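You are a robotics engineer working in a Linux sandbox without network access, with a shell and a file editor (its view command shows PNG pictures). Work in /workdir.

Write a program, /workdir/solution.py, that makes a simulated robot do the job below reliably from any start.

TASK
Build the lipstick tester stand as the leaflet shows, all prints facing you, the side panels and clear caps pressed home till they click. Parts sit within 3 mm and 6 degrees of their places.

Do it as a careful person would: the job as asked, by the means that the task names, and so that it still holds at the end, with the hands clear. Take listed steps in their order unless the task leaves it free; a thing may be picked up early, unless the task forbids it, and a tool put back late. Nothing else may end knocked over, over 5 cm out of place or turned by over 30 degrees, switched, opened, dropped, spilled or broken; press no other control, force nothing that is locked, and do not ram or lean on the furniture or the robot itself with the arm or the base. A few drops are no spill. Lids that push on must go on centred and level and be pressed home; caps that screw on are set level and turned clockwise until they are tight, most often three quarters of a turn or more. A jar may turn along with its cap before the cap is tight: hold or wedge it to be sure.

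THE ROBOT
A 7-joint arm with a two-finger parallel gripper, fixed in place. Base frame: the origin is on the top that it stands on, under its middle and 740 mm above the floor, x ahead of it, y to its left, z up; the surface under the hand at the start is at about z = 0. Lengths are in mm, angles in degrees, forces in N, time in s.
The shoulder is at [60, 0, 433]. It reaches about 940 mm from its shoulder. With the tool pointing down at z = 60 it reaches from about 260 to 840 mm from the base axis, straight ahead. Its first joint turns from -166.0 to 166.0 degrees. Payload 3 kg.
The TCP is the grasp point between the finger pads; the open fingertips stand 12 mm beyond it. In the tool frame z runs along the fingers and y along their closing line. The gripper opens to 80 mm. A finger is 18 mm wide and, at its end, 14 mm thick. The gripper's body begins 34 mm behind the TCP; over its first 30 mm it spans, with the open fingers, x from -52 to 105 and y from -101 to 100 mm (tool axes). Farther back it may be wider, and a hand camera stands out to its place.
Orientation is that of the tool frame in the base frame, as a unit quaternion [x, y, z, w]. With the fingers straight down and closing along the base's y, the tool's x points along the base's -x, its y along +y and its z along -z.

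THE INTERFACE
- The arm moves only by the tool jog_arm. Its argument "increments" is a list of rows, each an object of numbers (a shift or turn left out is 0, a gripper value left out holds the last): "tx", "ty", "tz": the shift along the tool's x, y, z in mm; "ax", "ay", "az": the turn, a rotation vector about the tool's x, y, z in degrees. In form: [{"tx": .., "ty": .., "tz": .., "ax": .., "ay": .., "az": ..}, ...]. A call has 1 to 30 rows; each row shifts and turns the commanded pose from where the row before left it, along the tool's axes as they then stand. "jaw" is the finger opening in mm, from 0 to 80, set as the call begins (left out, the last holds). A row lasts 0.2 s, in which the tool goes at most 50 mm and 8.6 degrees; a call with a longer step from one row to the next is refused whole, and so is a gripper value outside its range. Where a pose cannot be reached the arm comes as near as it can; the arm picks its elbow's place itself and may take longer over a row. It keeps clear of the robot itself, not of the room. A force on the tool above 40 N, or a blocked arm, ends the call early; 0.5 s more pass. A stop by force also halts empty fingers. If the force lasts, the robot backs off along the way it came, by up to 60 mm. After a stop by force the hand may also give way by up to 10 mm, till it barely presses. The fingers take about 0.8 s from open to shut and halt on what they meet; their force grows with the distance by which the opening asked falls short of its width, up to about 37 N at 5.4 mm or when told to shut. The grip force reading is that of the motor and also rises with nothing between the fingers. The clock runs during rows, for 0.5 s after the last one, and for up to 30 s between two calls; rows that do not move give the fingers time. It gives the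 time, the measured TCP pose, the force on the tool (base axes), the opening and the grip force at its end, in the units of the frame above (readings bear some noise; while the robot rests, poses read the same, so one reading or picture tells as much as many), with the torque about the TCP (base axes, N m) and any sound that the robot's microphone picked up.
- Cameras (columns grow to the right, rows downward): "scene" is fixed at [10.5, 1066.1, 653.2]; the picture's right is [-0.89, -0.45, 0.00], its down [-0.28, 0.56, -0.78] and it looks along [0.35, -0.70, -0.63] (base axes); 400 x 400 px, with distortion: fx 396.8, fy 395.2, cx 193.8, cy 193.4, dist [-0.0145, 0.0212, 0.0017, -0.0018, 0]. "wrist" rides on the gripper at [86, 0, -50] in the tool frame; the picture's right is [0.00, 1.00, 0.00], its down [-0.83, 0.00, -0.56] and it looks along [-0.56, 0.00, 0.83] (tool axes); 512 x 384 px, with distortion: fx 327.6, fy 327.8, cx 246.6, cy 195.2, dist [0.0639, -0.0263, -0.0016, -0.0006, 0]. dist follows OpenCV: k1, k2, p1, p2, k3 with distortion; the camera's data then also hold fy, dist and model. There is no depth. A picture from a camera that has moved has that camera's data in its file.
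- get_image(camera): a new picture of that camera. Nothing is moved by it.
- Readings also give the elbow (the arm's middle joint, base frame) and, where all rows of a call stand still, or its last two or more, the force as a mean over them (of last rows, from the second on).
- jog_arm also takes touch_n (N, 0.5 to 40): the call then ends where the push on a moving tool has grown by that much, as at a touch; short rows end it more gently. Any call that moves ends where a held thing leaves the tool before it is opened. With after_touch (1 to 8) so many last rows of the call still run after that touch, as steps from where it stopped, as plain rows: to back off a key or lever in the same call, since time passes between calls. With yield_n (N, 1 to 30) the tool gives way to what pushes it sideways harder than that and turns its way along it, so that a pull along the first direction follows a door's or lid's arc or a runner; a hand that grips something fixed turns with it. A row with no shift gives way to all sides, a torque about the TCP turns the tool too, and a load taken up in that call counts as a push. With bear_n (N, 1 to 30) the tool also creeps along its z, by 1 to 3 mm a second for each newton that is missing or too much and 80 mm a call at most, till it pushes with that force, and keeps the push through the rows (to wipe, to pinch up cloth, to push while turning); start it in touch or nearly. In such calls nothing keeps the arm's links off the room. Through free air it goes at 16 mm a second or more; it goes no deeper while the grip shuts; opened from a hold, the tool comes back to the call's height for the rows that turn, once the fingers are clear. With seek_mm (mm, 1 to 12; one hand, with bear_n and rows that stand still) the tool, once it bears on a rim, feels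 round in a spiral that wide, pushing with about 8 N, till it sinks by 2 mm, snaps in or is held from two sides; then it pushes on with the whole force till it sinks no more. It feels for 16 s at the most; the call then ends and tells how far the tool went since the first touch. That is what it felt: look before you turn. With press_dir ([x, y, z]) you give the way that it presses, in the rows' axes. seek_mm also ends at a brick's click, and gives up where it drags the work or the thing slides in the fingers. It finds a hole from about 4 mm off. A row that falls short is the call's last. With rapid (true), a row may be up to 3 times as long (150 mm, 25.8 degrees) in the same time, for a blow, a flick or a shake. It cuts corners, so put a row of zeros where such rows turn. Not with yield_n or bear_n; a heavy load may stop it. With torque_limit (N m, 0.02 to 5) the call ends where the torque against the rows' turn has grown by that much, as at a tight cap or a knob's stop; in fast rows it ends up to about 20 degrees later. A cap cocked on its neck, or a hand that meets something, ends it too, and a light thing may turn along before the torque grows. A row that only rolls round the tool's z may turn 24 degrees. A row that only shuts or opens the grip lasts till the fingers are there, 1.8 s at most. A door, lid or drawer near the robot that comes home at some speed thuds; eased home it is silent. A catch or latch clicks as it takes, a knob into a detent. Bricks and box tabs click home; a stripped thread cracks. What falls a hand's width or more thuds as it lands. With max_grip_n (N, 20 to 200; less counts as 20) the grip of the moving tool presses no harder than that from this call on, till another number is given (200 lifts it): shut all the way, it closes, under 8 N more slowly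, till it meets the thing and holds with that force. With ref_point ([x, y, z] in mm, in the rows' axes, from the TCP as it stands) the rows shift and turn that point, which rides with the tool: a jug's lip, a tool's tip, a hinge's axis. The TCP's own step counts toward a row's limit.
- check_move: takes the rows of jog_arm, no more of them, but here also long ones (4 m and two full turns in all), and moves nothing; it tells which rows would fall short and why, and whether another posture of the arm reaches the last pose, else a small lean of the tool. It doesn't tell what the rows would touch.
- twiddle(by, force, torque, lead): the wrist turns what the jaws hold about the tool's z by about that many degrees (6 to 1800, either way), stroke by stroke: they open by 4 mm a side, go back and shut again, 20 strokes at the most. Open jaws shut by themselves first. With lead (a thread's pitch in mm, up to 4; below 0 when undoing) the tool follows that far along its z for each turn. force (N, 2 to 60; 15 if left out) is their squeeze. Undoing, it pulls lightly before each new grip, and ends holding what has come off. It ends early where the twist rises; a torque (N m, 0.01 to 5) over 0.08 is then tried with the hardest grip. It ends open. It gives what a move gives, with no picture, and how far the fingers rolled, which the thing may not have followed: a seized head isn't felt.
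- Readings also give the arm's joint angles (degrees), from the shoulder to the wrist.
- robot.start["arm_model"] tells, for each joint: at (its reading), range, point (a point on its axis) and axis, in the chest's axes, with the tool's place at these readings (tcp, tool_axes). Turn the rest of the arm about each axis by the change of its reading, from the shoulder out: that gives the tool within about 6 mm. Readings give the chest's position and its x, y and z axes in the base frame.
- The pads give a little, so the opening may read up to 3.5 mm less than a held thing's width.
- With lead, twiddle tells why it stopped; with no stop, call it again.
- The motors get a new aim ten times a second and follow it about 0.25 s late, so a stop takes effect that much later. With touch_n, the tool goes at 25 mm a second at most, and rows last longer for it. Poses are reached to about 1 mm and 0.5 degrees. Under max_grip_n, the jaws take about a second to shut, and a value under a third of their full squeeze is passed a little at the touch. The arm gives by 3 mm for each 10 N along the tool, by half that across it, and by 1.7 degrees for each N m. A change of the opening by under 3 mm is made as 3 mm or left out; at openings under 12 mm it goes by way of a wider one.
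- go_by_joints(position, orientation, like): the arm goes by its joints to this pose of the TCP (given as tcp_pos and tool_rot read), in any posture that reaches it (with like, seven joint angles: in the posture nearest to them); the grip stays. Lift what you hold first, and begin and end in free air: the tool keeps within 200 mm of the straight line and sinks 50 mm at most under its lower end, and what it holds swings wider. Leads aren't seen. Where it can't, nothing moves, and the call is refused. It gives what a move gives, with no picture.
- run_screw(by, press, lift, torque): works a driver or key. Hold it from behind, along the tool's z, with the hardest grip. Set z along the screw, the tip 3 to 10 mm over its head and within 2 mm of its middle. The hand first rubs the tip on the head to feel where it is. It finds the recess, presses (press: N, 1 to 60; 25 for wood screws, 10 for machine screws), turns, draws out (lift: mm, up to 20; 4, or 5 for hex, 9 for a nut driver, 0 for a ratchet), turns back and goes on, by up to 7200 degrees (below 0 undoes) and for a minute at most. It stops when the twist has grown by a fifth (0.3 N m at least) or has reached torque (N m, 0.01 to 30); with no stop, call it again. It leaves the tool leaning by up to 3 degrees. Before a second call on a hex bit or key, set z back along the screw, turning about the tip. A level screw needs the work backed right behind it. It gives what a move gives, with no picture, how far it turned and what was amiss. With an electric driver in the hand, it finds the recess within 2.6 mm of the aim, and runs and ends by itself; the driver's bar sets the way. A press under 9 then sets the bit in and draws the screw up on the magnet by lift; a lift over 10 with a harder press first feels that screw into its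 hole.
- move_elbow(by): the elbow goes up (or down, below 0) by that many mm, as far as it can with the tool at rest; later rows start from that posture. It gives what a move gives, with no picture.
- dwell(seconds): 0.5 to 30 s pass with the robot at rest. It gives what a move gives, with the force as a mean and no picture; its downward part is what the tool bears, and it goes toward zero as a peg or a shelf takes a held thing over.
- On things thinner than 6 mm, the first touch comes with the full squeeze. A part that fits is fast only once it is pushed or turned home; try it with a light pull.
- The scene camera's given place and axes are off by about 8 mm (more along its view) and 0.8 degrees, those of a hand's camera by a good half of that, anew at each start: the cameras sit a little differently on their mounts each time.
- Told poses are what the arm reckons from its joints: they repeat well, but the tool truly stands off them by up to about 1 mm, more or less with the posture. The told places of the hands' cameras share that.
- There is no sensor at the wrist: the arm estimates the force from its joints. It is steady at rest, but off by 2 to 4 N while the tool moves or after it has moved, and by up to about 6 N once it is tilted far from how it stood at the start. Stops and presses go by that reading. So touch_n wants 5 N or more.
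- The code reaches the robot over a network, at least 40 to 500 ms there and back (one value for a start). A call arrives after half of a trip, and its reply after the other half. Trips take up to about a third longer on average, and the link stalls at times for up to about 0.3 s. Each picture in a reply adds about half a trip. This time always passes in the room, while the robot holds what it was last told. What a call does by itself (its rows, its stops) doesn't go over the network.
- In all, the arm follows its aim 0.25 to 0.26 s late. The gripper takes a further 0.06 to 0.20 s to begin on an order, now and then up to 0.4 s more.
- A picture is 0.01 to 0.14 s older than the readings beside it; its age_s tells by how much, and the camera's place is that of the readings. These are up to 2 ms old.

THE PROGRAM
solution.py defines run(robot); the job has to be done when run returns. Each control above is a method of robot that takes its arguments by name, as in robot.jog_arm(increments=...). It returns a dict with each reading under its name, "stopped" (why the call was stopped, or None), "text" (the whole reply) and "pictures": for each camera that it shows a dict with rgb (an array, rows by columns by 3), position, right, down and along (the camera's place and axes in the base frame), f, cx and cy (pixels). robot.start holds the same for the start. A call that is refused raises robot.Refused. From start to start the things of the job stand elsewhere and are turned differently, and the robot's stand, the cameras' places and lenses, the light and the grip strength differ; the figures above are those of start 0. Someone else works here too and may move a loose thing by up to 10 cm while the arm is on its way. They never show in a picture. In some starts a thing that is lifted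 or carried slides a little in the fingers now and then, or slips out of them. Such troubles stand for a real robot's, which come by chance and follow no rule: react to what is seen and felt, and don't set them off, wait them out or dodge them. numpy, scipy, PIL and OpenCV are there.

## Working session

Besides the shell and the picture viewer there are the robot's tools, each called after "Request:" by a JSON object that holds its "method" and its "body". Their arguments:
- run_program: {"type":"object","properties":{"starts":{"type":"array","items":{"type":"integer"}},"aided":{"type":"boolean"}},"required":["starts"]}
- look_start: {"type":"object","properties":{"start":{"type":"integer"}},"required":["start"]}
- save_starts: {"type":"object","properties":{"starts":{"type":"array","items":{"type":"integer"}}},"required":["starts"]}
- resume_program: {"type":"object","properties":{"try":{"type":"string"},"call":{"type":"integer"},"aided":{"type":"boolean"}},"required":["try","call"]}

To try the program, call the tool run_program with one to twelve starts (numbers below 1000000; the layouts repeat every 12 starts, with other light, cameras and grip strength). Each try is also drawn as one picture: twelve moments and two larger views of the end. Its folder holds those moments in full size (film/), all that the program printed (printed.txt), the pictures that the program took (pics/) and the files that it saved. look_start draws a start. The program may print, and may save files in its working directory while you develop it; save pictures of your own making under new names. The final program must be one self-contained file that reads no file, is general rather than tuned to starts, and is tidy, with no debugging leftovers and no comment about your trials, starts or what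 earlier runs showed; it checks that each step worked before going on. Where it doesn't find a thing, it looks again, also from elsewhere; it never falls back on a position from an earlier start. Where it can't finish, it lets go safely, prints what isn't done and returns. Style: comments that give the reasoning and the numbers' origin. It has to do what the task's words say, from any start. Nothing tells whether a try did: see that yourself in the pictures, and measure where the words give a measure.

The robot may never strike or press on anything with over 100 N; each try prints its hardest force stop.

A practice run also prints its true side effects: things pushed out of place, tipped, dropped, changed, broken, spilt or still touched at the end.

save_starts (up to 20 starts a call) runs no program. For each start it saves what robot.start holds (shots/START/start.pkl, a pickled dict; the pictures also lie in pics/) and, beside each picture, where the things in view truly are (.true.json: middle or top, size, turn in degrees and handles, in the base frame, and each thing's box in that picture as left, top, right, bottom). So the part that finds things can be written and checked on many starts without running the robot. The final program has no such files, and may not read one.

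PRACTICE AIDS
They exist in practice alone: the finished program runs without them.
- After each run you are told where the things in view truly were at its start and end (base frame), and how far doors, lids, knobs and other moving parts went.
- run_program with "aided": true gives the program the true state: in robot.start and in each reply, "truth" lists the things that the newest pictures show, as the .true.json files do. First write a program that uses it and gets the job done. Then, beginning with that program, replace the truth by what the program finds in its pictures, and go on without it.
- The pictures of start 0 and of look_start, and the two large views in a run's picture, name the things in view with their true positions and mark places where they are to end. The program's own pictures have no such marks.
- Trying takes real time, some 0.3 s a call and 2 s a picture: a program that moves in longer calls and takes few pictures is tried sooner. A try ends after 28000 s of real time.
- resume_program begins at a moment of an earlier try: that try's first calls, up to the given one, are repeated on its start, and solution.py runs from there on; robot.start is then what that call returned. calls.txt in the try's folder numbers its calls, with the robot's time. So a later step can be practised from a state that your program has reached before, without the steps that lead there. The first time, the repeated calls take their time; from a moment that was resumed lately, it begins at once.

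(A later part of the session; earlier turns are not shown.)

View /tmp/sheet.png

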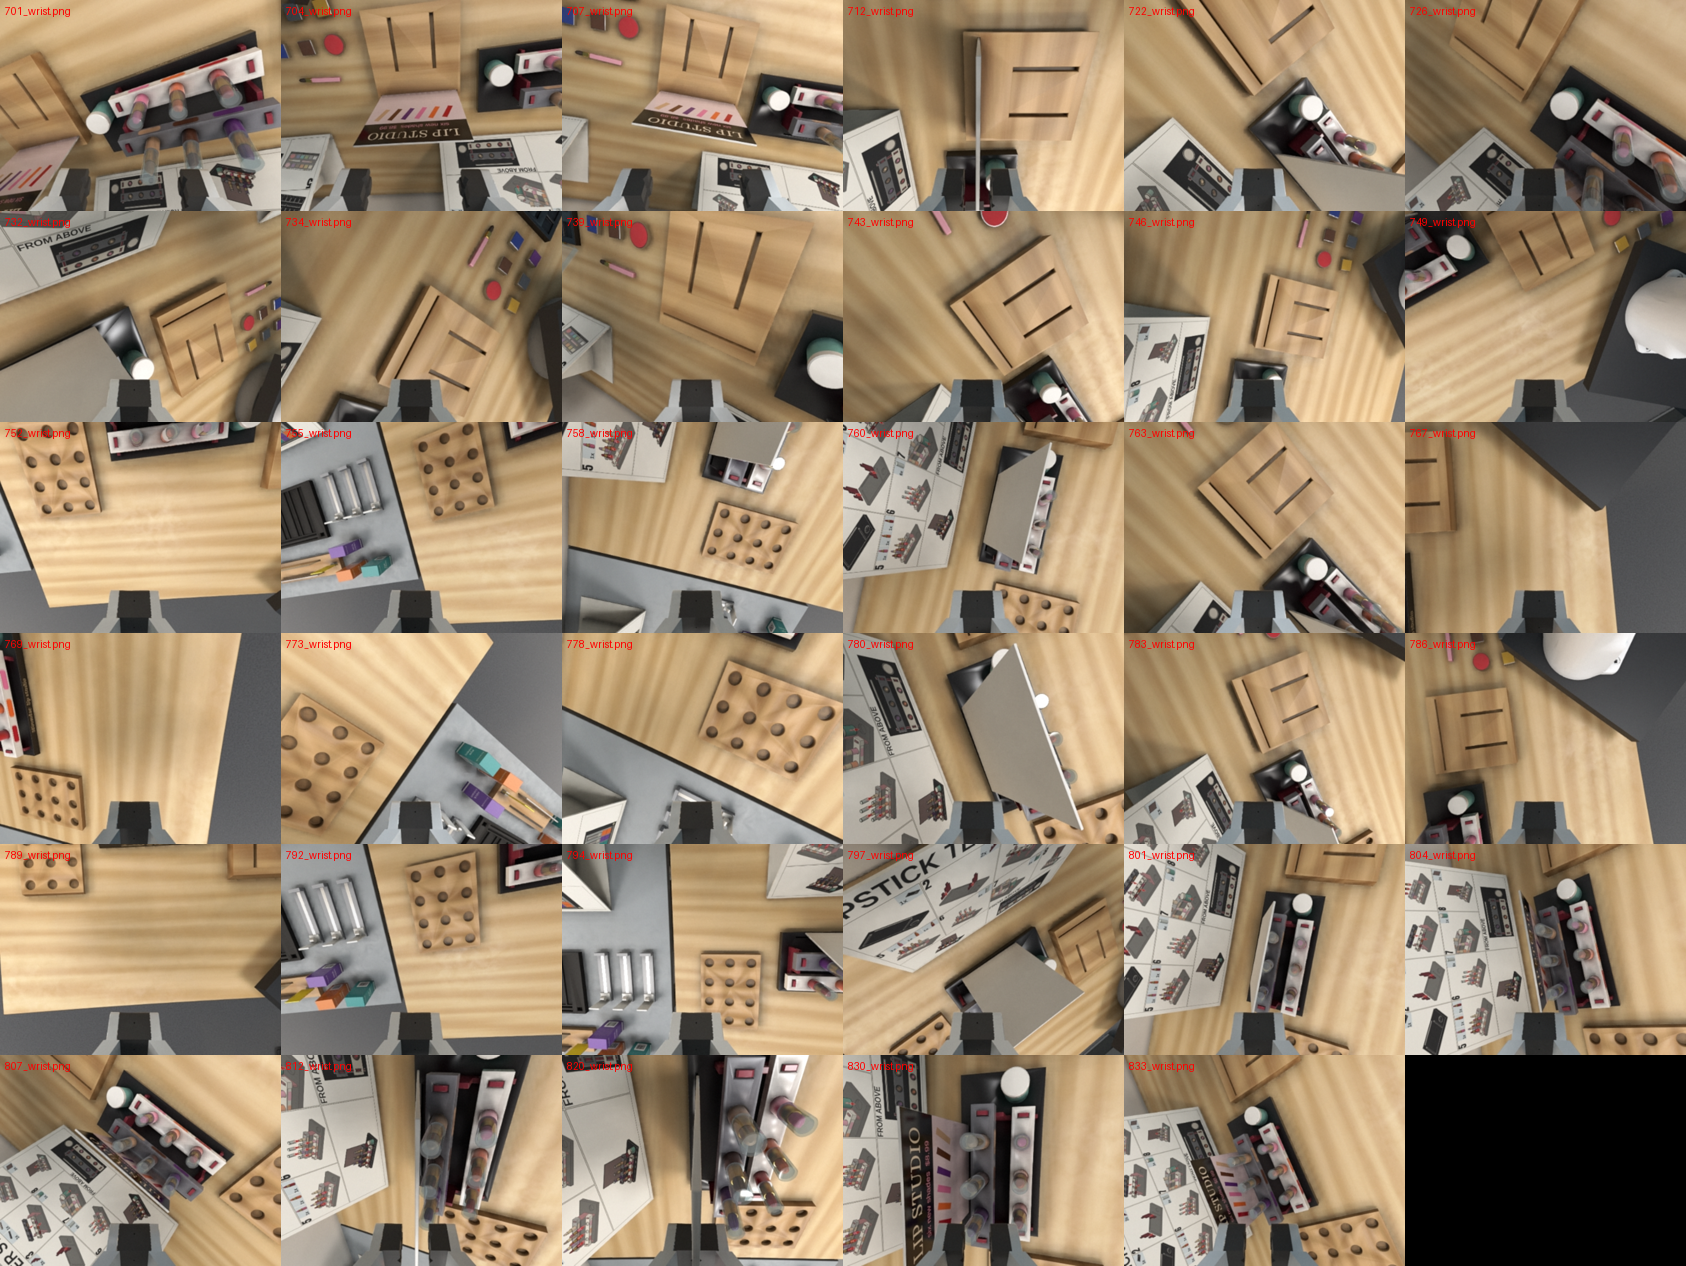

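Request:
{"method": "run_program", "body": {"starts": [88,89,90,91,92,93,94,95]}}

```text
start 88: the program ran to its end; ended at 1227 s after 653 calls; force stops 0; side effects: none; picture: runs/057_start88/film.png
truly, at the start (base frame, mm): lipstick stand plinth middle [578.0, 38.0, 10.0], turned -134.0 degrees; white tier bar middle [427.0, 191.0, 9.0], turned 50.0 degrees; ruby tester lipstick middle [776.0, 395.0, 38.0], turned 45.0 degrees; coral tester lipstick middle [904.0, 127.0, 38.0], turned -152.0 degrees; peony tester lipstick middle [835.0, 325.0, 38.0], turned -70.0 degrees; grey tier bar middle [319.0, 219.0, 9.0], turned 50.0 degrees; violet tester lipstick middle [387.0, 38.0, 38.0], turned 37.0 degrees; cocoa tester lipstick middle [525.0, 436.0, 38.0], turned -82.0 degrees; sand tester lipstick middle [436.0, 325.0, 38.0], turned 1.0 degrees; header card middle [437.0, -203.0, 104.0], turned -137.0 degrees; applicator pot middle [256.0, 36.0, 27.0], turned -1.0 degrees; stepped side panel middle [394.0, -97.0, 58.0], turned -137.0 degrees; stepped side panel middle [335.0, -152.0, 58.0], turned -137.0 degrees; clear lipstick cap middle [582.0, 463.0, 11.0], turned -26.0 degrees; clear lipstick cap middle [653.0, 447.0, 11.0], turned -137.0 degrees; clear lipstick cap middle [530.0, 201.0, 11.0], turned -143.0 degrees
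truly, at the end (base frame, mm): lipstick stand plinth middle [578.0, 38.0, 10.0], turned -134.0 degrees; white tier bar middle [570.0, 87.0, 43.0], turned -134.0 degrees; ruby tester lipstick middle [609.0, 126.0, 76.0], turned -38.0 degrees; coral tester lipstick middle [571.0, 87.0, 76.0], turned -176.0 degrees; peony tester lipstick middle [532.0, 48.0, 76.0], turned -117.0 degrees; grey tier bar middle [610.0, 48.0, 79.0], turned -134.0 degrees; violet tester lipstick middle [649.0, 87.0, 112.0], turned 38.0 degrees; cocoa tester lipstick middle [610.0, 48.0, 112.0], turned -135.0 degrees; sand tester lipstick middle [572.0, 8.0, 112.0], turned -48.0 degrees; header card middle [642.0, 16.0, 106.0], turned -134.0 degrees; applicator pot middle [481.0, -23.0, 37.0], turned -178.0 degrees; stepped side panel middle [523.0, -1.0, 50.0], turned -134.0 degrees; stepped side panel middle [655.0, 135.0, 50.0], turned -134.0 degrees; clear lipstick cap middle [609.0, 126.0, 96.0], turned 32.0 degrees; clear lipstick cap middle [571.0, 87.0, 96.0], turned 135.0 degrees; clear lipstick cap middle [649.0, 87.0, 132.0], turned -13.0 degrees
The stand is built.

start 89: the program ran to its end; ended at 1435 s after 855 calls; force stops 0; side effects: none; picture: runs/057_start89/film.png
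truly, at the start (base frame, mm): lipstick stand plinth middle [409.0, 342.0, 10.0], turned -94.0 degrees; white tier bar middle [127.0, 394.0, 9.0], turned -141.0 degrees; ruby tester lipstick middle [473.0, 538.0, 38.0], turned -27.0 degrees; coral tester lipstick middle [555.0, 627.0, 38.0], turned -56.0 degrees; peony tester lipstick middle [359.0, 718.0, 38.0], turned -172.0 degrees; grey tier bar middle [269.0, 364.0, 9.0], turned -91.0 degrees; violet tester lipstick middle [480.0, 693.0, 38.0], turned -4.0 degrees; cocoa tester lipstick middle [204.0, 510.0, 38.0], turned -68.0 degrees; sand tester lipstick middle [511.0, 634.0, 38.0], turned 22.0 degrees; header card middle [432.0, 70.0, 104.0], turned -83.0 degrees; applicator pot middle [172.0, 248.0, 27.0], turned 54.0 degrees; stepped side panel middle [321.0, 97.0, 58.0], turned -83.0 degrees; stepped side panel middle [331.0, 17.0, 58.0], turned -83.0 degrees; clear lipstick cap middle [424.0, 577.0, 11.0], turned 95.0 degrees; clear lipstick cap middle [215.0, 732.0, 11.0], turned 85.0 degrees; clear lipstick cap middle [269.0, 714.0, 11.0], turned 53.0 degrees
truly, at the end (base frame, mm): lipstick stand plinth middle [408.0, 342.0, 10.0], turned -94.0 degrees; white tier bar middle [369.0, 374.0, 43.0], turned -94.0 degrees; ruby tester lipstick middle [373.0, 429.0, 76.0], turned 83.0 degrees; coral tester lipstick middle [369.0, 374.0, 76.0], turned -56.0 degrees; peony tester lipstick middle [365.0, 319.0, 76.0], turned 179.0 degrees; grey tier bar middle [426.0, 370.0, 79.0], turned -94.0 degrees; violet tester lipstick middle [430.0, 425.0, 112.0], turned 148.0 degrees; cocoa tester lipstick middle [426.0, 370.0, 112.0], turned -70.0 degrees; sand tester lipstick middle [423.0, 315.0, 112.0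], turned -125.0 degrees; header card middle [471.0, 366.0, 106.0], turned -94.0 degrees; applicator pot middle [374.0, 233.0, 37.0], turned -50.0 degrees; stepped side panel middle [391.0, 277.0, 50.0], turned -94.0 degrees; stepped side panel middle [404.0, 466.0, 50.0], turned -94.0 degrees; clear lipstick cap middle [430.0, 425.0, 132.0], turned 54.0 degrees; clear lipstick cap middle [369.0, 374.0, 96.0], turned 175.0 degrees; clear lipstick cap middle [373.0, 429.0, 96.0], turned 36.0 degrees
Trying again: it does not go in.
Looking again: the panel is not where it should be.
Looking again: the ruby is not where it should be.
Looking again: the cap is not where it should be.
The stand is built.

start 90: the program ran to its end; ended at 1392 s after 742 calls; force stops 0; side effects: none; picture: runs/057_start90/film.png
truly, at the start (base frame, mm): lipstick stand plinth middle [500.0, 33.0, 10.0], turned -135.0 degrees; white tier bar middle [398.0, 180.0, 9.0], turned -139.0 degrees; ruby tester lipstick middle [248.0, 182.0, 38.0], turned -3.0 degrees; coral tester lipstick middle [680.0, 154.0, 38.0], turned 99.0 degrees; peony tester lipstick middle [851.0, 152.0, 38.0], turned 9.0 degrees; grey tier bar middle [421.0, 121.0, 9.0], turned 44.0 degrees; violet tester lipstick middle [803.0, 226.0, 38.0], turned 98.0 degrees; cocoa tester lipstick middle [727.0, 331.0, 38.0], turned -37.0 degrees; sand tester lipstick middle [744.0, 214.0, 38.0], turned -45.0 degrees; header card middle [325.0, -186.0, 104.0], turned -140.0 degrees; applicator pot middle [210.0, 53.0, 27.0], turned 3.0 degrees; stepped side panel middle [287.0, -78.0, 58.0], turned -140.0 degrees; stepped side panel middle [226.0, -130.0, 58.0], turned -140.0 degrees; clear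 lipstick cap middle [364.0, 347.0, 11.0], turned -21.0 degrees; clear lipstick cap middle [546.0, 488.0, 11.0], turned -132.0 degrees; clear lipstick cap middle [430.0, 430.0, 11.0], turned -56.0 degrees
truly, at the end (base frame, mm): lipstick stand plinth middle [500.0, 33.0, 10.0], turned -135.0 degrees; white tier bar middle [492.0, 82.0, 43.0], turned -135.0 degrees; ruby tester lipstick middle [531.0, 121.0, 76.0], turned 58.0 degrees; coral tester lipstick middle [493.0, 82.0, 76.0], turned -80.0 degrees; peony tester lipstick middle [453.0, 43.0, 76.0], turned -5.0 degrees; grey tier bar middle [532.0, 42.0, 79.0], turned -135.0 degrees; violet tester lipstick middle [571.0, 81.0, 112.0], turned -84.0 degrees; cocoa tester lipstick middle [532.0, 42.0, 112.0], turned -35.0 degrees; sand tester lipstick middle [493.0, 3.0, 112.0], turned -56.0 degrees; header card middle [325.0, -186.0, 104.0], turned -140.0 degrees; applicator pot middle [210.0, 53.0, 27.0], turned 3.0 degrees; stepped side panel middle [444.0, -5.0, 50.0], turned -135.0 degrees; stepped side panel middle [578.0, 129.0, 50.0], turned -135.0 degrees; clear lipstick cap middle [532.0, 42.0, 132.0], turned 137.0 degrees; clear lipstick cap middle [493.0, 82.0, 96.0], turned 134.0 degrees; clear lipstick cap middle [493.0, 3.0, 132.0], turned -74.0 degrees
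Looking again: the cap is not where it should be.
Looking again: the cap is not where it should be.
Trying again: no grasp of the cap has room.
Trying again: no grasp of the cap has room.
Trying again: no grasp of the cap has room.
Trying again: no grasp of the cap has room.
Trying again: no grasp of the cap has room.
Trying again: no grasp of the cap has room.
Trying again: no grasp of the cap has room.
Trying again: no grasp of the cap has room.
Trying again: no grasp of the cap has room.
Not done: cap, pot, card

start 91: the program ran to its end; ended at 1097 s after 680 calls; force stops 0; side effects: none; picture: runs/057_start91/film.png
truly, at the start (base frame, mm): lipstick stand plinth middle [334.0, -370.0, 10.0], turned -180.0 degrees; white tier bar middle [363.0, -180.0, 9.0], turned 177.0 degrees; ruby tester lipstick middle [716.0, -413.0, 38.0], turned 45.0 degrees; coral tester lipstick middle [505.0, -468.0, 38.0], turned 179.0 degrees; peony tester lipstick middle [665.0, -546.0, 38.0], turned 161.0 degrees; grey tier bar middle [338.0, -258.0, 9.0], turned 179.0 degrees; violet tester lipstick middle [706.0, -140.0, 38.0], turned -160.0 degrees; cocoa tester lipstick middle [728.0, -191.0, 38.0], turned 140.0 degrees; sand tester lipstick middle [464.0, -108.0, 38.0], turned -170.0 degrees; header card middle [43.0, -389.0, 104.0], turned 180.0 degrees; stepped side panel middle [83.0, -282.0, 58.0], turned 180.0 degrees; stepped side panel middle [3.0, -282.0, 58.0], turned 180.0 degrees; clear lipstick cap middle [725.0, -337.0, 11.0], turned 113.0 degrees; clear lipstick cap middle [614.0, -81.0, 11.0], turned 132.0 degrees; clear lipstick cap middle [424.0, -53.0, 11.0], turned -44.0 degrees; clear lipstick cap middle [596.0, -529.0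, 11.0], turned 4.0 degrees
truly, at the end (base frame, mm): lipstick stand plinth middle [334.0, -370.0, 10.0], turned -180.0 degrees; white tier bar middle [362.0, -330.0, 43.0], turned -180.0 degrees; ruby tester lipstick middle [417.0, -330.0, 76.0], turned 165.0 degrees; coral tester lipstick middle [362.0, -330.0, 76.0], turned -53.0 degrees; peony tester lipstick middle [306.0, -331.0, 76.0], turned 165.0 degrees; grey tier bar middle [362.0, -386.0, 79.0], turned -180.0 degrees; violet tester lipstick middle [418.0, -387.0, 112.0], turned -165.0 degrees; cocoa tester lipstick middle [362.0, -387.0, 112.0], turned -70.0 degrees; sand tester lipstick middle [307.0, -387.0, 112.0], turned -175.0 degrees; header card middle [362.0, -430.0, 106.0], turned -180.0 degrees; applicator pot middle [222.0, -344.0, 37.0], turned -62.0 degrees; stepped side panel middle [267.0, -358.0, 50.0], turned -180.0 degrees; stepped side panel middle [457.0, -357.0, 50.0], turned -180.0 degrees; clear lipstick cap middle [418.0, -387.0, 132.0], turned -15.0 degrees; clear lipstick cap middle [306.0, -331.0, 96.0], turned 180.0 degrees; clear lipstick cap middle [307.0, -387.0, 132.0], turned -117.0 degrees
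The stand is built.

start 92: the program ran to its end; ended at 1248 s after 686 calls; force stops 0; side effects: none; picture: runs/057_start92/film.png
truly, at the start (base frame, mm): lipstick stand plinth middle [574.0, 61.0, 10.0], turned -132.0 degrees; white tier bar middle [348.0, 247.0, 9.0], turned -64.0 degrees; ruby tester lipstick middle [799.0, 150.0, 38.0], turned -147.0 degrees; coral tester lipstick middle [873.0, 215.0, 38.0], turned 163.0 degrees; peony tester lipstick middle [735.0, 74.0, 38.0], turned -136.0 degrees; grey tier bar middle [244.0, 83.0, 9.0], turned 34.0 degrees; violet tester lipstick middle [437.0, 108.0, 38.0], turned -81.0 degrees; cocoa tester lipstick middle [498.0, 392.0, 38.0], turned 115.0 degrees; sand tester lipstick middle [520.0, 222.0, 38.0], turned 37.0 degrees; header card middle [406.0, -155.0, 104.0], turned -139.0 degrees; applicator pot middle [496.0, -224.0, 27.0], turned -2.0 degrees; stepped side panel middle [366.0, -48.0, 58.0], turned -139.0 degrees; stepped side panel middle [306.0, -101.0, 58.0], turned -139.0 degrees; clear lipstick cap middle [499.0, 160.0, 11.0], turned -117.0 degrees; clear lipstick cap middle [730.0, 271.0, 27.0], turned -135.0 degrees; clear lipstick cap middle [553.0, 296.0, 11.0], turned 154.0 degrees
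truly, at the end (base frame, mm): lipstick stand plinth middle [574.0, 61.0, 10.0], turned -132.0 degrees; white tier bar middle [565.0, 109.0, 43.0], turned -132.0 degrees; ruby tester lipstick middle [602.0, 150.0, 76.0], turned -72.0 degrees; coral tester lipstick middle [565.0, 109.0, 76.0], turned 124.0 degrees; peony tester lipstick middle [528.0, 69.0, 76.0], turned 56.0 degrees; grey tier bar middle [606.0, 72.0, 79.0], turned -132.0 degrees; violet tester lipstick middle [643.0, 112.0, 112.0], turned 103.0 degrees; cocoa tester lipstick middle [607.0, 71.0, 112.0], turned 12.0 degrees; sand tester lipstick middle [570.0, 31.0, 112.0], turned 6.0 degrees; header card middle [639.0, 41.0, 106.0], turned -132.0 degrees; applicator pot middle [480.0, -4.0, 37.0], turned -109.0 degrees; stepped side panel middle [521.0, 20.0, 50.0], turned -132.0 degrees; stepped side panel middle [648.0, 161.0, 50.0], turned -132.0 degrees; clear lipstick cap middle [643.0, 112.0, 132.0], turned 3.0 degrees; clear lipstick cap middle [570.0, 31.0, 132.0], turned 49.0 degrees; clear lipstick cap middle [607.0, 71.0, 132.0], turned -43.0 degrees
The stand is built.

start 93: the program ran to its end; ended at 1100 s after 676 calls; force stops 0; side effects: none; picture: runs/057_start93/film.png
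truly, at the start (base frame, mm): lipstick stand plinth middle [447.0, -331.0, 10.0], turned 180.0 degrees; white tier bar middle [418.0, -118.0, 9.0], turned 178.0 degrees; ruby tester lipstick middle [693.0, -38.0, 38.0], turned 80.0 degrees; coral tester lipstick middle [622.0, -156.0, 38.0], turned -180.0 degrees; peony tester lipstick middle [467.0, -28.0, 38.0], turned -63.0 degrees; grey tier bar middle [396.0, -199.0, 9.0], turned 173.0 degrees; violet tester lipstick middle [551.0, -179.0, 38.0], turned -73.0 degrees; cocoa tester lipstick middle [603.0, -204.0, 38.0], turned -25.0 degrees; sand tester lipstick middle [689.0, -405.0, 38.0], turned -99.0 degrees; header card middle [138.0, -390.0, 104.0], turned 179.0 degrees; applicator pot middle [261.0, -25.0, 27.0], turned -179.0 degrees; stepped side panel middle [180.0, -284.0, 58.0], turned 179.0 degrees; stepped side panel middle [100.0, -282.0, 58.0], turned 179.0 degrees; clear lipstick cap middle [815.0, -264.0, 11.0], turned -125.0 degrees; clear lipstick cap middle [567.0, -444.0, 11.0], turned 7.0 degrees; clear lipstick cap middle [629.0, -391.0, 11.0], turned -32.0 degrees
truly, at the end (base frame, mm): lipstick stand plinth middle [446.0, -331.0, 10.0], turned 180.0 degrees; white tier bar middle [476.0, -291.0, 43.0], turned 180.0 degrees; ruby tester lipstick middle [531.0, -291.0, 76.0], turned 18.0 degrees; coral tester lipstick middle [476.0, -292.0, 76.0], turned -46.0 degrees; peony tester lipstick middle [421.0, -292.0, 76.0], turned 76.0 degrees; grey tier bar middle [475.0, -347.0, 79.0], turned 180.0 degrees; violet tester lipstick middle [531.0, -348.0, 112.0], turned -82.0 degrees; cocoa tester lipstick middle [476.0, -348.0, 112.0], turned 0.0 degrees; sand tester lipstick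 middle [421.0, -348.0, 112.0], turned -69.0 degrees; header card middle [475.0, -392.0, 106.0], turned 180.0 degrees; applicator pot middle [335.0, -303.0, 37.0], turned -24.0 degrees; stepped side panel middle [380.0, -319.0, 50.0], turned 180.0 degrees; stepped side panel middle [570.0, -319.0, 50.0], turned 180.0 degrees; clear lipstick cap middle [421.0, -292.0, 96.0], turned 150.0 degrees; clear lipstick cap middle [476.0, -348.0, 132.0], turned -123.0 degrees; clear lipstick cap middle [421.0, -348.0, 132.0], turned -90.0 degrees
Looking again: the cap is not where it should be.
The stand is built.

start 94: the program ran to its end; ended at 1227 s after 776 calls; force stops 0; side effects: none; picture: runs/057_start94/film.png
truly, at the start (base frame, mm): lipstick stand plinth middle [501.0, -29.0, 10.0], turned -137.0 degrees; white tier bar middle [233.0, 122.0, 9.0], turned -128.0 degrees; ruby tester lipstick middle [734.0, 120.0, 38.0], turned 172.0 degrees; coral tester lipstick middle [476.0, 179.0, 38.0], turned 65.0 degrees; peony tester lipstick middle [635.0, -49.0, 38.0], turned -54.0 degrees; grey tier bar middle [419.0, 49.0, 9.0], turned -133.0 degrees; violet tester lipstick middle [511.0, 211.0, 38.0], turned 90.0 degrees; cocoa tester lipstick middle [563.0, 351.0, 38.0], turned 93.0 degrees; sand tester lipstick middle [824.0, 88.0, 38.0], turned 85.0 degrees; header card middle [354.0, -259.0, 104.0], turned -126.0 degrees; applicator pot middle [254.0, -8.0, 27.0], turned -150.0 degrees; stepped side panel middle [291.0, -164.0, 58.0], turned -126.0 degrees; stepped side panel middle [244.0, -229.0, 58.0], turned -126.0 degrees; clear lipstick cap middle [688.0, 64.0, 11.0], turned -144.0 degrees; clear lipstick cap middle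 [644.0, 418.0, 11.0], turned -169.0 degrees; clear lipstick cap middle [372.0, 252.0, 11.0], turned 46.0 degrees
truly, at the end (base frame, mm): lipstick stand plinth middle [501.0, -29.0, 10.0], turned -137.0 degrees; white tier bar middle [495.0, 19.0, 43.0], turned -137.0 degrees; ruby tester lipstick middle [535.0, 57.0, 76.0], turned -22.0 degrees; coral tester lipstick middle [495.0, 20.0, 76.0], turned 37.0 degrees; peony tester lipstick middle [455.0, -18.0, 76.0], turned 163.0 degrees; grey tier bar middle [534.0, -21.0, 79.0], turned -137.0 degrees; violet tester lipstick middle [574.0, 16.0, 112.0], turned 36.0 degrees; cocoa tester lipstick middle [534.0, -21.0, 112.0], turned 17.0 degrees; sand tester lipstick middle [494.0, -59.0, 112.0], turned -143.0 degrees; header card middle [564.0, -54.0, 106.0], turned -137.0 degrees; applicator pot middle [402.0, -86.0, 37.0], turned -62.0 degrees; stepped side panel middle [583.0, 65.0, 50.0], turned -137.0 degrees; stepped side panel middle [445.0, -66.0, 50.0], turned -137.0 degrees; clear lipstick cap middle [494.0, -59.0, 132.0], turned -106.0 degrees; clear lipstick cap middle [495.0, 20.0, 96.0], turned 149.0 degrees; clear lipstick cap middle [574.0, 16.0, 132.0], turned -20.0 degrees
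Looking again: the panel is not where it should be.
Looking again: the ruby is not where it should be.
Looking again: the coral is not where it should be.
Looking again: the cap is not where it should be.
Trying again: there is no place to look from.
The stand is built.

start 95: the program ran to its end; ended at 1315 s after 727 calls; force stops 0; side effects: none; picture: runs/057_start95/film.png
truly, at the start (base frame, mm): lipstick stand plinth middle [371.0, 341.0, 10.0], turned -88.0 degrees; white tier bar middle [230.0, 285.0, 9.0], turned -98.0 degrees; ruby tester lipstick middle [54.0, 499.0, 38.0], turned -105.0 degrees; coral tester lipstick middle [480.0, 723.0, 38.0], turned -117.0 degrees; peony tester lipstick middle [514.0, 681.0, 38.0], turned -8.0 degrees; grey tier bar middle [89.0, 289.0, 9.0], turned -93.0 degrees; violet tester lipstick middle [445.0, 530.0, 38.0], turned 55.0 degrees; cocoa tester lipstick middle [179.0, 706.0, 38.0], turned -72.0 degrees; sand tester lipstick middle [378.0, 516.0, 38.0], turned 67.0 degrees; header card middle [461.0, 80.0, 104.0], turned -92.0 degrees; applicator pot middle [181.0, 463.0, 27.0], turned -13.0 degrees; stepped side panel middle [355.0, 123.0, 58.0], turned -92.0 degrees; stepped side panel middle [353.0, 43.0, 58.0], turned -92.0 degrees; clear lipstick cap middle [314.0, 695.0, 10.0], turned 91.0 degrees; clear lipstick cap middle [250.0, 438.0, 11.0], turned -160.0 degrees; clear lipstick cap middle [237.0, 714.0, 11.0], turned -54.0 degrees
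truly, at the end (base frame, mm): lipstick stand plinth middle [371.0, 341.0, 10.0], turned -88.0 degrees; white tier bar middle [330.0, 368.0, 43.0], turned -88.0 degrees; ruby tester lipstick middle [328.0, 423.0, 76.0], turned -120.0 degrees; coral tester lipstick middle [330.0, 369.0, 76.0], turned -127.0 degrees; peony tester lipstick middle [332.0, 314.0, 76.0], turned -3.0 degrees; grey tier bar middle [386.0, 371.0, 79.0], turned -87.0 degrees; violet tester lipstick middle [384.0, 426.0, 112.0], turned -4.0 degrees; cocoa tester lipstick middle [386.0, 371.0, 112.0], turned -163.0 degrees; sand tester lipstick middle [388.0, 316.0, 112.0], turned 69.0 degrees; header card middle [431.0, 372.0, 106.0], turned -88.0 degrees; applicator pot middle [349.0, 229.0, 37.0], turned 23.0 degrees; stepped side panel middle [362.0, 274.0, 50.0], turned -87.0 degrees; stepped side panel middle [354.0, 464.0, 50.0], turned -88.0 degrees; clear lipstick cap middle [330.0, 369.0, 96.0], turned -178.0 degrees; clear lipstick cap middle [384.0, 426.0, 132.0], turned 61.0 degrees; clear lipstick cap middle [388.0, 316.0, 132.0], turned -27.0 degrees
Looking again: the pot is not where it should be.
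The stand is built.
```

View /workdir/runs/057_start90/film.png

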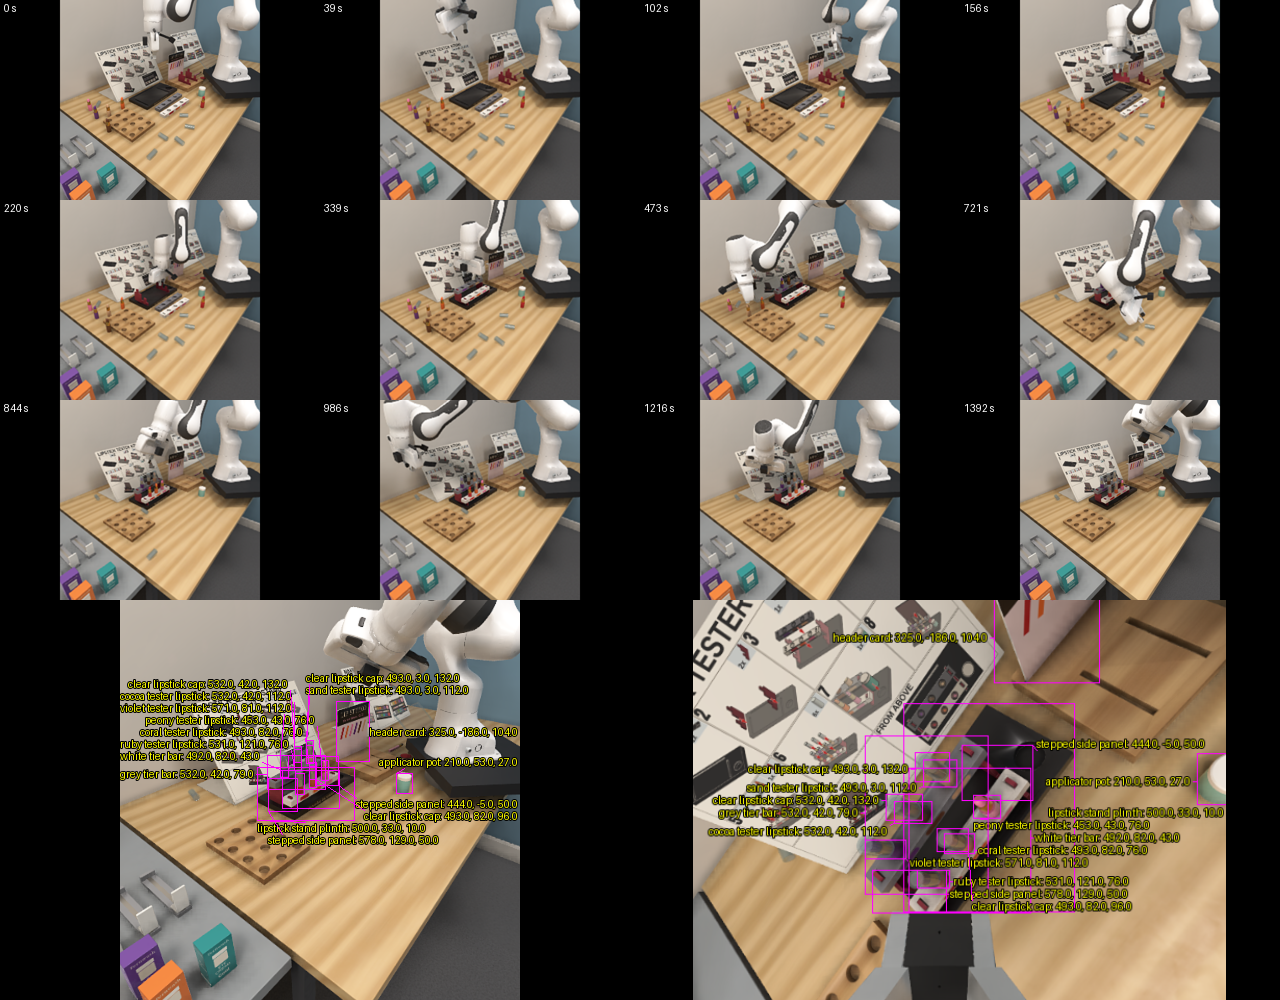

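```bash
cd /workdir && cat src/c_plan.py
```

```text
# ------------------------------------------------------------------ grasping

# Costs add up lean, lack of room and strain on the joints: under 9 is easy, over 25 barely possible.
# pose: of the tool in the part's frame; width: of the part there; cost: 0 for the
# best hold; slack: how much wider the part is to fingers that come askew.
Grasp = namedtuple('Grasp', 'pose width cost slack', defaults=[0])
# Where the tool is to be, the arm's posture at the start of its last straight
# stretch, that start, and the finger opening that fits in there.
Stance = namedtuple('Stance', 'cost pose q start opening')
NO_STANCE = Stance(np.inf, None, None, None, None)
Way = namedtuple('Way', 'cost grasp stance')


def tip_depth(lean):
    """How far the lowest corner of a leaning finger (18 mm wide) is under the TCP."""
    return 12.7 * abs(np.cos(np.radians(lean))) + 9 * abs(np.sin(np.radians(lean)))


def round_grasps(thing):
    """Side grasps; a lean of 0 is from the part's top. Those near 45 degrees
    suit a part both lying and standing, so they can turn it upright."""
    radius = thing.solids[0].half[0]
    for lean in (0, 10, -10, 20, -20, 30, -30, 38, -38, 45, -45):
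        if thing.kind in SHADES:  # by the sleeve, since the palm must clear the tip
            height, width = 37 + tip_depth(lean), 16
        else:
            height, width = thing.height - 14, 2 * radius
        yield Grasp(shift(z=height) @ hand_down(0, lean), width, (lean / 25) ** 2)
    for lean in (45, 50, 70, 90, -90, -110, -135):
        back = max(0, tip_depth(90 - lean) + 1 - radius) * np.sign(lean)  # tips off the table
        height = {'cap': 28, 'pot': 34}.get(thing.kind, 31) if abs(lean) < 60 else 22
        yield Grasp(shift(-back, 0, height) @ hand_down(0, lean), 2 * radius, 1 + (abs(lean) - 45) / 45)


def awkward_round_grasps(thing, random):
    """Random grasps that come askew, by the ends or with the very fingertips,
    to fetch a part from beside something or from the end of the arm's reach."""
    radius, lipstick, standing = thing.solids[0].half[0], thing.kind in SHADES, abs(thing.pose[2, 2]) > 0.7
    width, side = 16 if lipstick and standing else 2 * radius, resting_poses(thing)[1]
    for yaw, lean, tilt, off in random.uniform([0, -52, -15, 0], [360, 52, 15, 1], (60 if standing else 900, 4)):
        tool = turn('z', yaw) @ turn('x', tilt) @ hand_down(0, lean)
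        skew = abs(tilt) if standing else 90 - abs(90 - yaw % 180)
        sin, cos = np.sin(np.radians(skew)), np.cos(np.radians(skew))
        span = min(thing.height * sin + width * cos, (width + 18 * sin) / cos)  # over the ends, or a pad's edges
        tips = [apply(tool, finger)[:, 2].min() for finger in np.split(fingers(span + 6), 2)]
        cost = 4 + (tilt / 9) ** 2 + 4 * sin * cos
        if standing:
            height = 37 - min(tips) if lipstick else thing.height - 14
            tool = shift(*-off * 12 * tool[:2, 2], height) @ tool
            yield Grasp(tool, width, cost + 3 * off ** 2, 2 * np.ceil((span - width) / 2))
        elif max(tips) - min(tips) < radius - 1 and (skew < 35 or not lipstick):  # its tip is soft
            along = -6 - 12 * off if lipstick else (2 * off - 1) * max(0, 10 - skew / 4)
            aside = 7 * (2 * off - 1) ** 3 * (skew > 78)
            tool = shift(along, aside, max(radius, 1.5 - min(tips))) @ tool
            yield Grasp(inv(side) @ tool, width, cost + abs(aside) / 2, 2 * np.ceil((span - width) / 2))


def hold_of(grasp):
    """The part's pose in the shut fingers: taken up to 40 degrees askew, it turns square to the pads."""
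    hold = inv(grasp.pose)
    if grasp.slack and abs(hold[1, 2]) < 0.65:
        return rigid(Rotation.align_vectors(hold[:3, 2] * (X + Z), hold[:3, 2])[0].as_matrix()) @ hold
    return hold


def flat_grasps(thing):
    """Grasps across the part's thickness, from above."""
    for side in (1, -1):
        for lean in (0, 10, -10, 20, -20, 30, -30):
            cost = (lean / 20) ** 2
            if thing.kind == 'panel':  # on the tall half, but near the middle
                yield Grasp(shift(0, 9, 56 + abs(lean) / 7) @ hand_down(90 * side, lean), 6, cost)
            elif thing.kind == 'card':  # off the middle, so that the camera sees down one edge
                if lean <= 0:
                    yield Grasp(shift(-28 * side, 0, 182 - lean / 6) @ hand_down(90 - 90 * side, lean), 3, cost)
            elif abs(lean) <= 20:
                for along, tips in ((0, 2), (27, 2), (-27, 2), (0, 9)):  # a shallow hold lifts the palm
                    yield Grasp(shift(along, 0, tip_depth(lean) + tips) @ hand_down(90 - 90 * side, lean),
                                34, cost + abs(along) / 12 + (tips - 2) / 3)


def awkward_flat_grasps(thing, random):
    """Random grasps across any of the boxes that make up a fallen part."""
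    down, floor = -thing.pose[2, :3], apply(thing.pose, thing.skin(1e3))[:, 2].min()
    pad = np.array([(x, 0, z) for x in np.arange(-8, 9, 2) for z in np.arange(-7, 12, 2)])  # 4 mm2 a point
    for _ in range(1200):
        solid = thing.solids[random.integers(len(thing.solids))]
        across = np.eye(3)[random.integers(3)] * random.choice([-1, 1])
        width = 2 * abs(solid.half @ across)
        if width > 64 or abs(down @ across) > 0.75:
            continue
        along = unit(down - (down @ across) * across)
        point = solid.centre + solid.half * random.uniform(-1, 1, 3) * (1 - np.abs(across))
        lean = np.clip(random.normal(0, 50), -45, 45)  # 45 degrees either way stands a flat part up
        tool = rigid(np.c_[np.cross(across, along), across, along], point) @ turn('y', lean)
        hand = np.vstack([fingers(width + 6), fingers(max(width + 12, 14)), HAND])
        sunk = floor + 1.2 - apply(thing.pose @ tool, hand[:2 * len(FINGER)])[:, 2].min()
        tool = tool @ shift(z=-max(sunk, 0) / (down @ tool[:3, 2]))
        area = 4 * np.sum(solid.distance(apply(tool, pad)) < 0)
        way_in = apply(thing.pose @ tool, np.vstack([hand, hand - 15 * Z, hand - 30 * Z]))
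        if area > 15 and thing.distance(way_in).min() + thing.margin > 1.5:
            yield Grasp(tool, width, 3 + 100 / area + norm(point - Z * thing.height / 3) / 15)


def grasps_for(thing):
    return list(round_grasps(thing) if thing.round else flat_grasps(thing))


def awkward_grasps_for(thing, random):
    return list((awkward_round_grasps if thing.round else awkward_flat_grasps)(thing, random))


def grounded(thing, axis, degrees):
    """The pose of a part that is turned so, and touches the table with its middle over the origin."""
    pose = turn(axis, degrees) @ shift(z=-thing.height / 2)
    return raised(pose, -apply(pose, thing.skin(1e3))[:, 2].min())


def resting_poses(thing):
    """The steady poses of a part, under four times as high as wide. A cap looks alike on either end."""
    turns = [('y', 0), ('y', 90), ('x', 180), ('y', -90), ('x', 90), ('x', -90)]
    poses = [grounded(thing, *t) for t in turns[:3 if thing.kind == 'pot' else 2 if thing.round else 6]]
    sizes = np.ptp(apply(np.array(poses), thing.skin(1e3)), axis=1)
    return [pose for pose, size in zip(poses, sizes) if size[2] < 4 * size[:2].min()]


class Planner:
    """Chooses grasps that have room and can be reached at both ends of a move."""

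    def __init__(self, arm, scout):
        self.arm, self.scout = arm, scout

    def stances(self, thing, poses, grasps, rise=None, but=()):
        """For each pose of the thing and each grasp, the best stance. To pick,
        the tool comes along its axis; to set down, from `rise` mm above."""
        index, tools = [], []
        holds = [inv(hold_of(grasp)) if rise else grasp.pose for grasp in grasps]
        for i, pose in enumerate(poses):
            spins = [0]
            if thing.round:  # if it lies, its x axis is spun to point down or up
                spins = range(0, 360, 15) if abs(pose[2, 2]) > 0.7 else heading(-pose[2]) + np.array([0, 180])
            spun = pose @ np.array([turn('z', spin) for spin in spins])
            for j, hold in enumerate(holds):
                steep = [T for T in spun @ hold if T[2, 2] < -0.6 and (abs(T[2, 1]) < 0.3 or not thing.round)]
                tools += steep
                index += [(i, j)] * len(steep)
        best = [[NO_STANCE] * len(grasps) for _ in poses]
        if not tools:
            return best
        index, tools, kin = np.array(index), np.array(tools), self.arm.kin
        starts = shift(z=rise) @ tools if rise else tools @ shift(z=-55)
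        widths = np.array([grasps[j].width + grasps[j].slack for j in index[:, 1]])
        cost, opening = np.full(len(tools), np.inf), widths + 0.0
        for gap, penalty in ((12, 0), (6, 1.5)):  # the fingers open less where it is tight
            for width in set(widths):
                todo = np.nonzero((widths == width) & (cost > penalty) & kin.within(tools))[0]
                room = np.full(len(todo), 12.0)
                for path in (tools, (tools + starts) / 2, starts, raised(tools, 25)):
                    live = room > 1
                    if live.any():
                        room[live] = np.minimum(room[live], self.arm.hand_room(
                            path[todo[live]], max(width + gap, 14), (thing, *but), 12.0))
                new = np.where(room > 1, ((12 - room) / 3.5) ** 2 + penalty, np.inf)
                opening[todo[new < cost[todo]]] = max(width + gap, 14)
                cost[todo] = np.minimum(cost[todo], new)
        live = np.nonzero(np.isfinite(cost))[0]
        if len(live):
            q, strain = kin.postures(tools[live])
            q_start, fits = kin.solve(starts[live], q)
            fits &= np.isfinite(strain) & (np.abs(q_start - q).max(1) < 40)
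            fits &= np.minimum(self.arm.link_room(q), self.arm.link_room(q_start)) > 8
            total = cost[live] + (strain + kin.strain(q_start)) / 2
            for k in np.nonzero(fits)[0]:
                n = live[k]
                i, j = index[n]
                if total[k] < best[i][j].cost:
                    best[i][j] = Stance(total[k], tools[n], q_start[k], starts[n], opening[n])
        return best

    def ways(self, thing, but=()):
        """The ways to pick a thing up, were the things `but` gone; the best first."""
        ways = []
        for awkward in (False, True):
            if all(way.cost > 9 for way in ways) or not (thing.round or thing.upright()):
                grasps = awkward_grasps_for(thing, self.arm.random) if awkward else grasps_for(thing)
                if thing.inverted():  # its foot serves as its top
                    grasps = [g._replace(pose=inv(thing.pose) @ flipped(thing) @ g.pose) for g in grasps]
                stances = self.stances(thing, [thing.pose], grasps, but=but)[0]
                ways += [Way(g.cost + s.cost, g, s) for g, s in zip(grasps, stances) if s is not NO_STANCE]
        return sorted(ways, key=lambda way: way.cost)

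    def ease(self, thing, but):
        return min([way.cost for way in self.ways(thing, but)], default=np.inf)

    def spots(self, thing):
        """Free places on the table in front of the stand, the roomiest first."""
        grid = apply(self.scout.plinth.pose, [(x, y, 12) for x in range(-260, 181, 40) for y in range(-390, -119, 30)])
        reach = norm(grid[:, :2] - self.arm.kin.shoulder[:2])
        grid = grid[(reach > 330) & (reach < 640) & (self.scout.inland(grid) > 90)]  # it might roll
        room = room_around(grid[:, None], self.arm.obstacles([thing]), 130.0)
        chosen = []
        for k in np.argsort(-room):
            if all(norm(grid[k] - c) > 70 for c in chosen):
                chosen.append(grid[k])
        return chosen[:5]

    def rests(self, thing, pose):
        """A resting pose at the free places, turned every way."""
        yaws = [0] if thing.round and abs(pose[2, 2]) > 0.9 else range(0, 360, 30)
        rests = np.array([shift(*spot[:2]) @ turn('z', yaw) @ pose for spot in self.spots(thing) for yaw in yaws])
        return rests[room_around(apply(rests, thing.skin()), self.arm.obstacles([thing])) > 25] if len(rests) else []

    def plan(self, thing, seat, rise, but, limit):
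        """The way to pick a thing up, and where to set it down: in its seat or,
        if that costs over `limit`, at a place from where it is better to take."""
        ways, choices = self.ways(thing)[:24 if thing.round else None], []
        if limit > 0:
            seated = self.stances(thing, [seat], [way.grasp for way in ways], rise, but)[0]
            choices += [(way.cost + down.cost, way, seat) for way, down in zip(ways, seated)]
        if ways and thing.kind != 'card' and all(cost > limit for cost, _, _ in choices):  # it can't be had flat
            ways = ways[:10] if thing.round else ways[::len(ways) // 40 + 1]
            # Near the table the hand can't turn a full 90 degrees, so what is upside down is let tip over.
            for pose in [grounded(thing, 'y', a) for a in (105, 120)] if thing.inverted() else resting_poses(thing):
                grasps, rests = grasps_for(thing), self.rests(thing, pose)
                if not thing.round and pose[2, 2] < 0.9:
                    grasps = awkward_grasps_for(Thing(thing.kind, pose), self.arm.random)
                seated = self.stances(thing, [seat], grasps, rise, but)[0]
                grasps = [g._replace(cost=g.cost + s.cost) for g, s in zip(grasps, seated) if s is not NO_STANCE]
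                grasps = sorted(grasps, key=lambda grasp: grasp.cost)[:16]
                for rest, downs, ups in zip(rests, self.stances(thing, rests, [way.grasp for way in ways], 35),
                                            self.stances(thing, rests, grasps)):
                    later = min([40] + [grasp.cost + up.cost for grasp, up in zip(grasps, ups)])
                    choices += [((way.cost + down.cost) / 2 + later + 3, way, rest) for way, down in zip(ways, downs)]
        cost, way, rest = min(choices, key=lambda choice: choice[0], default=(np.inf, None, None))
        if not np.isfinite(cost):
            raise NoWay(f'no grasp of the {thing.kind} has room')
        return way, rest
```

```bash
cd /workdir && ls runs/057_start90/pics/*.png | wc -l; grep -n "get_image" runs/057_start90/calls.txt | awk '{print NR, $1,$2}' | tail -110 | tr '\n' ';' | cut -c1-2500; python3 - <<'EOF'
from PIL import Image
import glob
fs=sorted(glob.glob('/workdir/runs/057_start90/film/*.png'))
S=Image.new('RGB',(1600,800))
for i,k in enumerate((8,11)):
    S.paste(Image.open(fs[k]).convert('RGB').resize((800,800),Image.LANCZOS),(800*i,0))
S.save('/tmp/a.png')
EOF
```

```text
112
1 4:4 4.3;2 6:6 7.3;3 9:9 11.1;4 13:13 16.5;5 16:16 20.8;6 20:20 26.7;7 23:23 30.1;8 26:26 33.7;9 29:29 37.2;10 32:32 40.7;11 35:35 47.7;12 39:39 53.5;13 44:44 60.9;14 47:47 64.7;15 51:51 70.3;16 55:55 92.5;17 61:61 103.8;18 73:73 130.3;19 85:85 158.7;20 94:94 175.2;21 96:96 178.2;22 99:99 182.4;23 106:106 195.8;24 116:116 215.3;25 125:125 231.6;26 128:128 235.7;27 133:133 244.6;28 138:138 252.2;29 146:146 265.6;30 154:154 280.6;31 157:157 284.5;32 161:161 290.6;33 169:169 305.8;34 180:180 327.3;35 189:189 345.1;36 193:193 351.3;37 202:202 369.9;38 213:213 390.9;39 218:218 400.6;40 222:222 406.0;41 228:228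 418.3;42 237:237 434.7;43 247:247 454.2;44 251:251 459.7;45 258:258 472.9;46 267:267 489.6;47 279:279 513.3;48 282:282 517.4;49 286:286 522.8;50 293:293 534.4;51 301:301 549.8;52 304:304 553.3;53 308:308 559.0;54 319:319 580.5;55 331:331 604.1;56 335:335 610.5;57 341:341 620.8;58 351:351 640.1;59 358:358 652.8;60 361:361 657.0;61 366:366 665.5;62 377:377 687.5;63 387:387 708.5;64 394:394 720.9;65 404:404 739.5;66 414:414 761.5;67 419:419 769.4;68 429:429 789.9;69 439:439 811.9;70 444:444 819.7;71 454:454 838.3;72 458:458 844.1;73 463:463 853.8;74 466:466 859.7;75 472:472 871.4;76 480:480 888.0;77 489:489 905.0;78 497:497 919.6;79 516:516 961.1;80 521:521 970.5;81 524:524 974.4;82 528:528 980.8;83 534:534 991.7;84 539:539 1002.5;85 547:547 1017.5;86 552:552 1027.0;87 559:559 1042.8;88 573:573 1067.2;89 579:579 1077.9;90 589:589 1097.2;91 599:599 1119.8;92 614:614 1150.8;93 617:617 1154.5;94 620:620 1159.6;95 631:631 1180.9;96 637:637 1192.3;97 647:647 1212.0;98 651:651 1219.6;99 661:661 1239.4;100 665:665 1246.9;101 676:676 1268.7;102 682:682 1279.5;103 692:692 1298.5;104 695:695 1303.2;105 706:706 1324.2;106 711:711 1332.3;107 721:721 1352.8;108 726:726 1361.1;109 737:737 1382.8;110 742:742 1391.9;
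```

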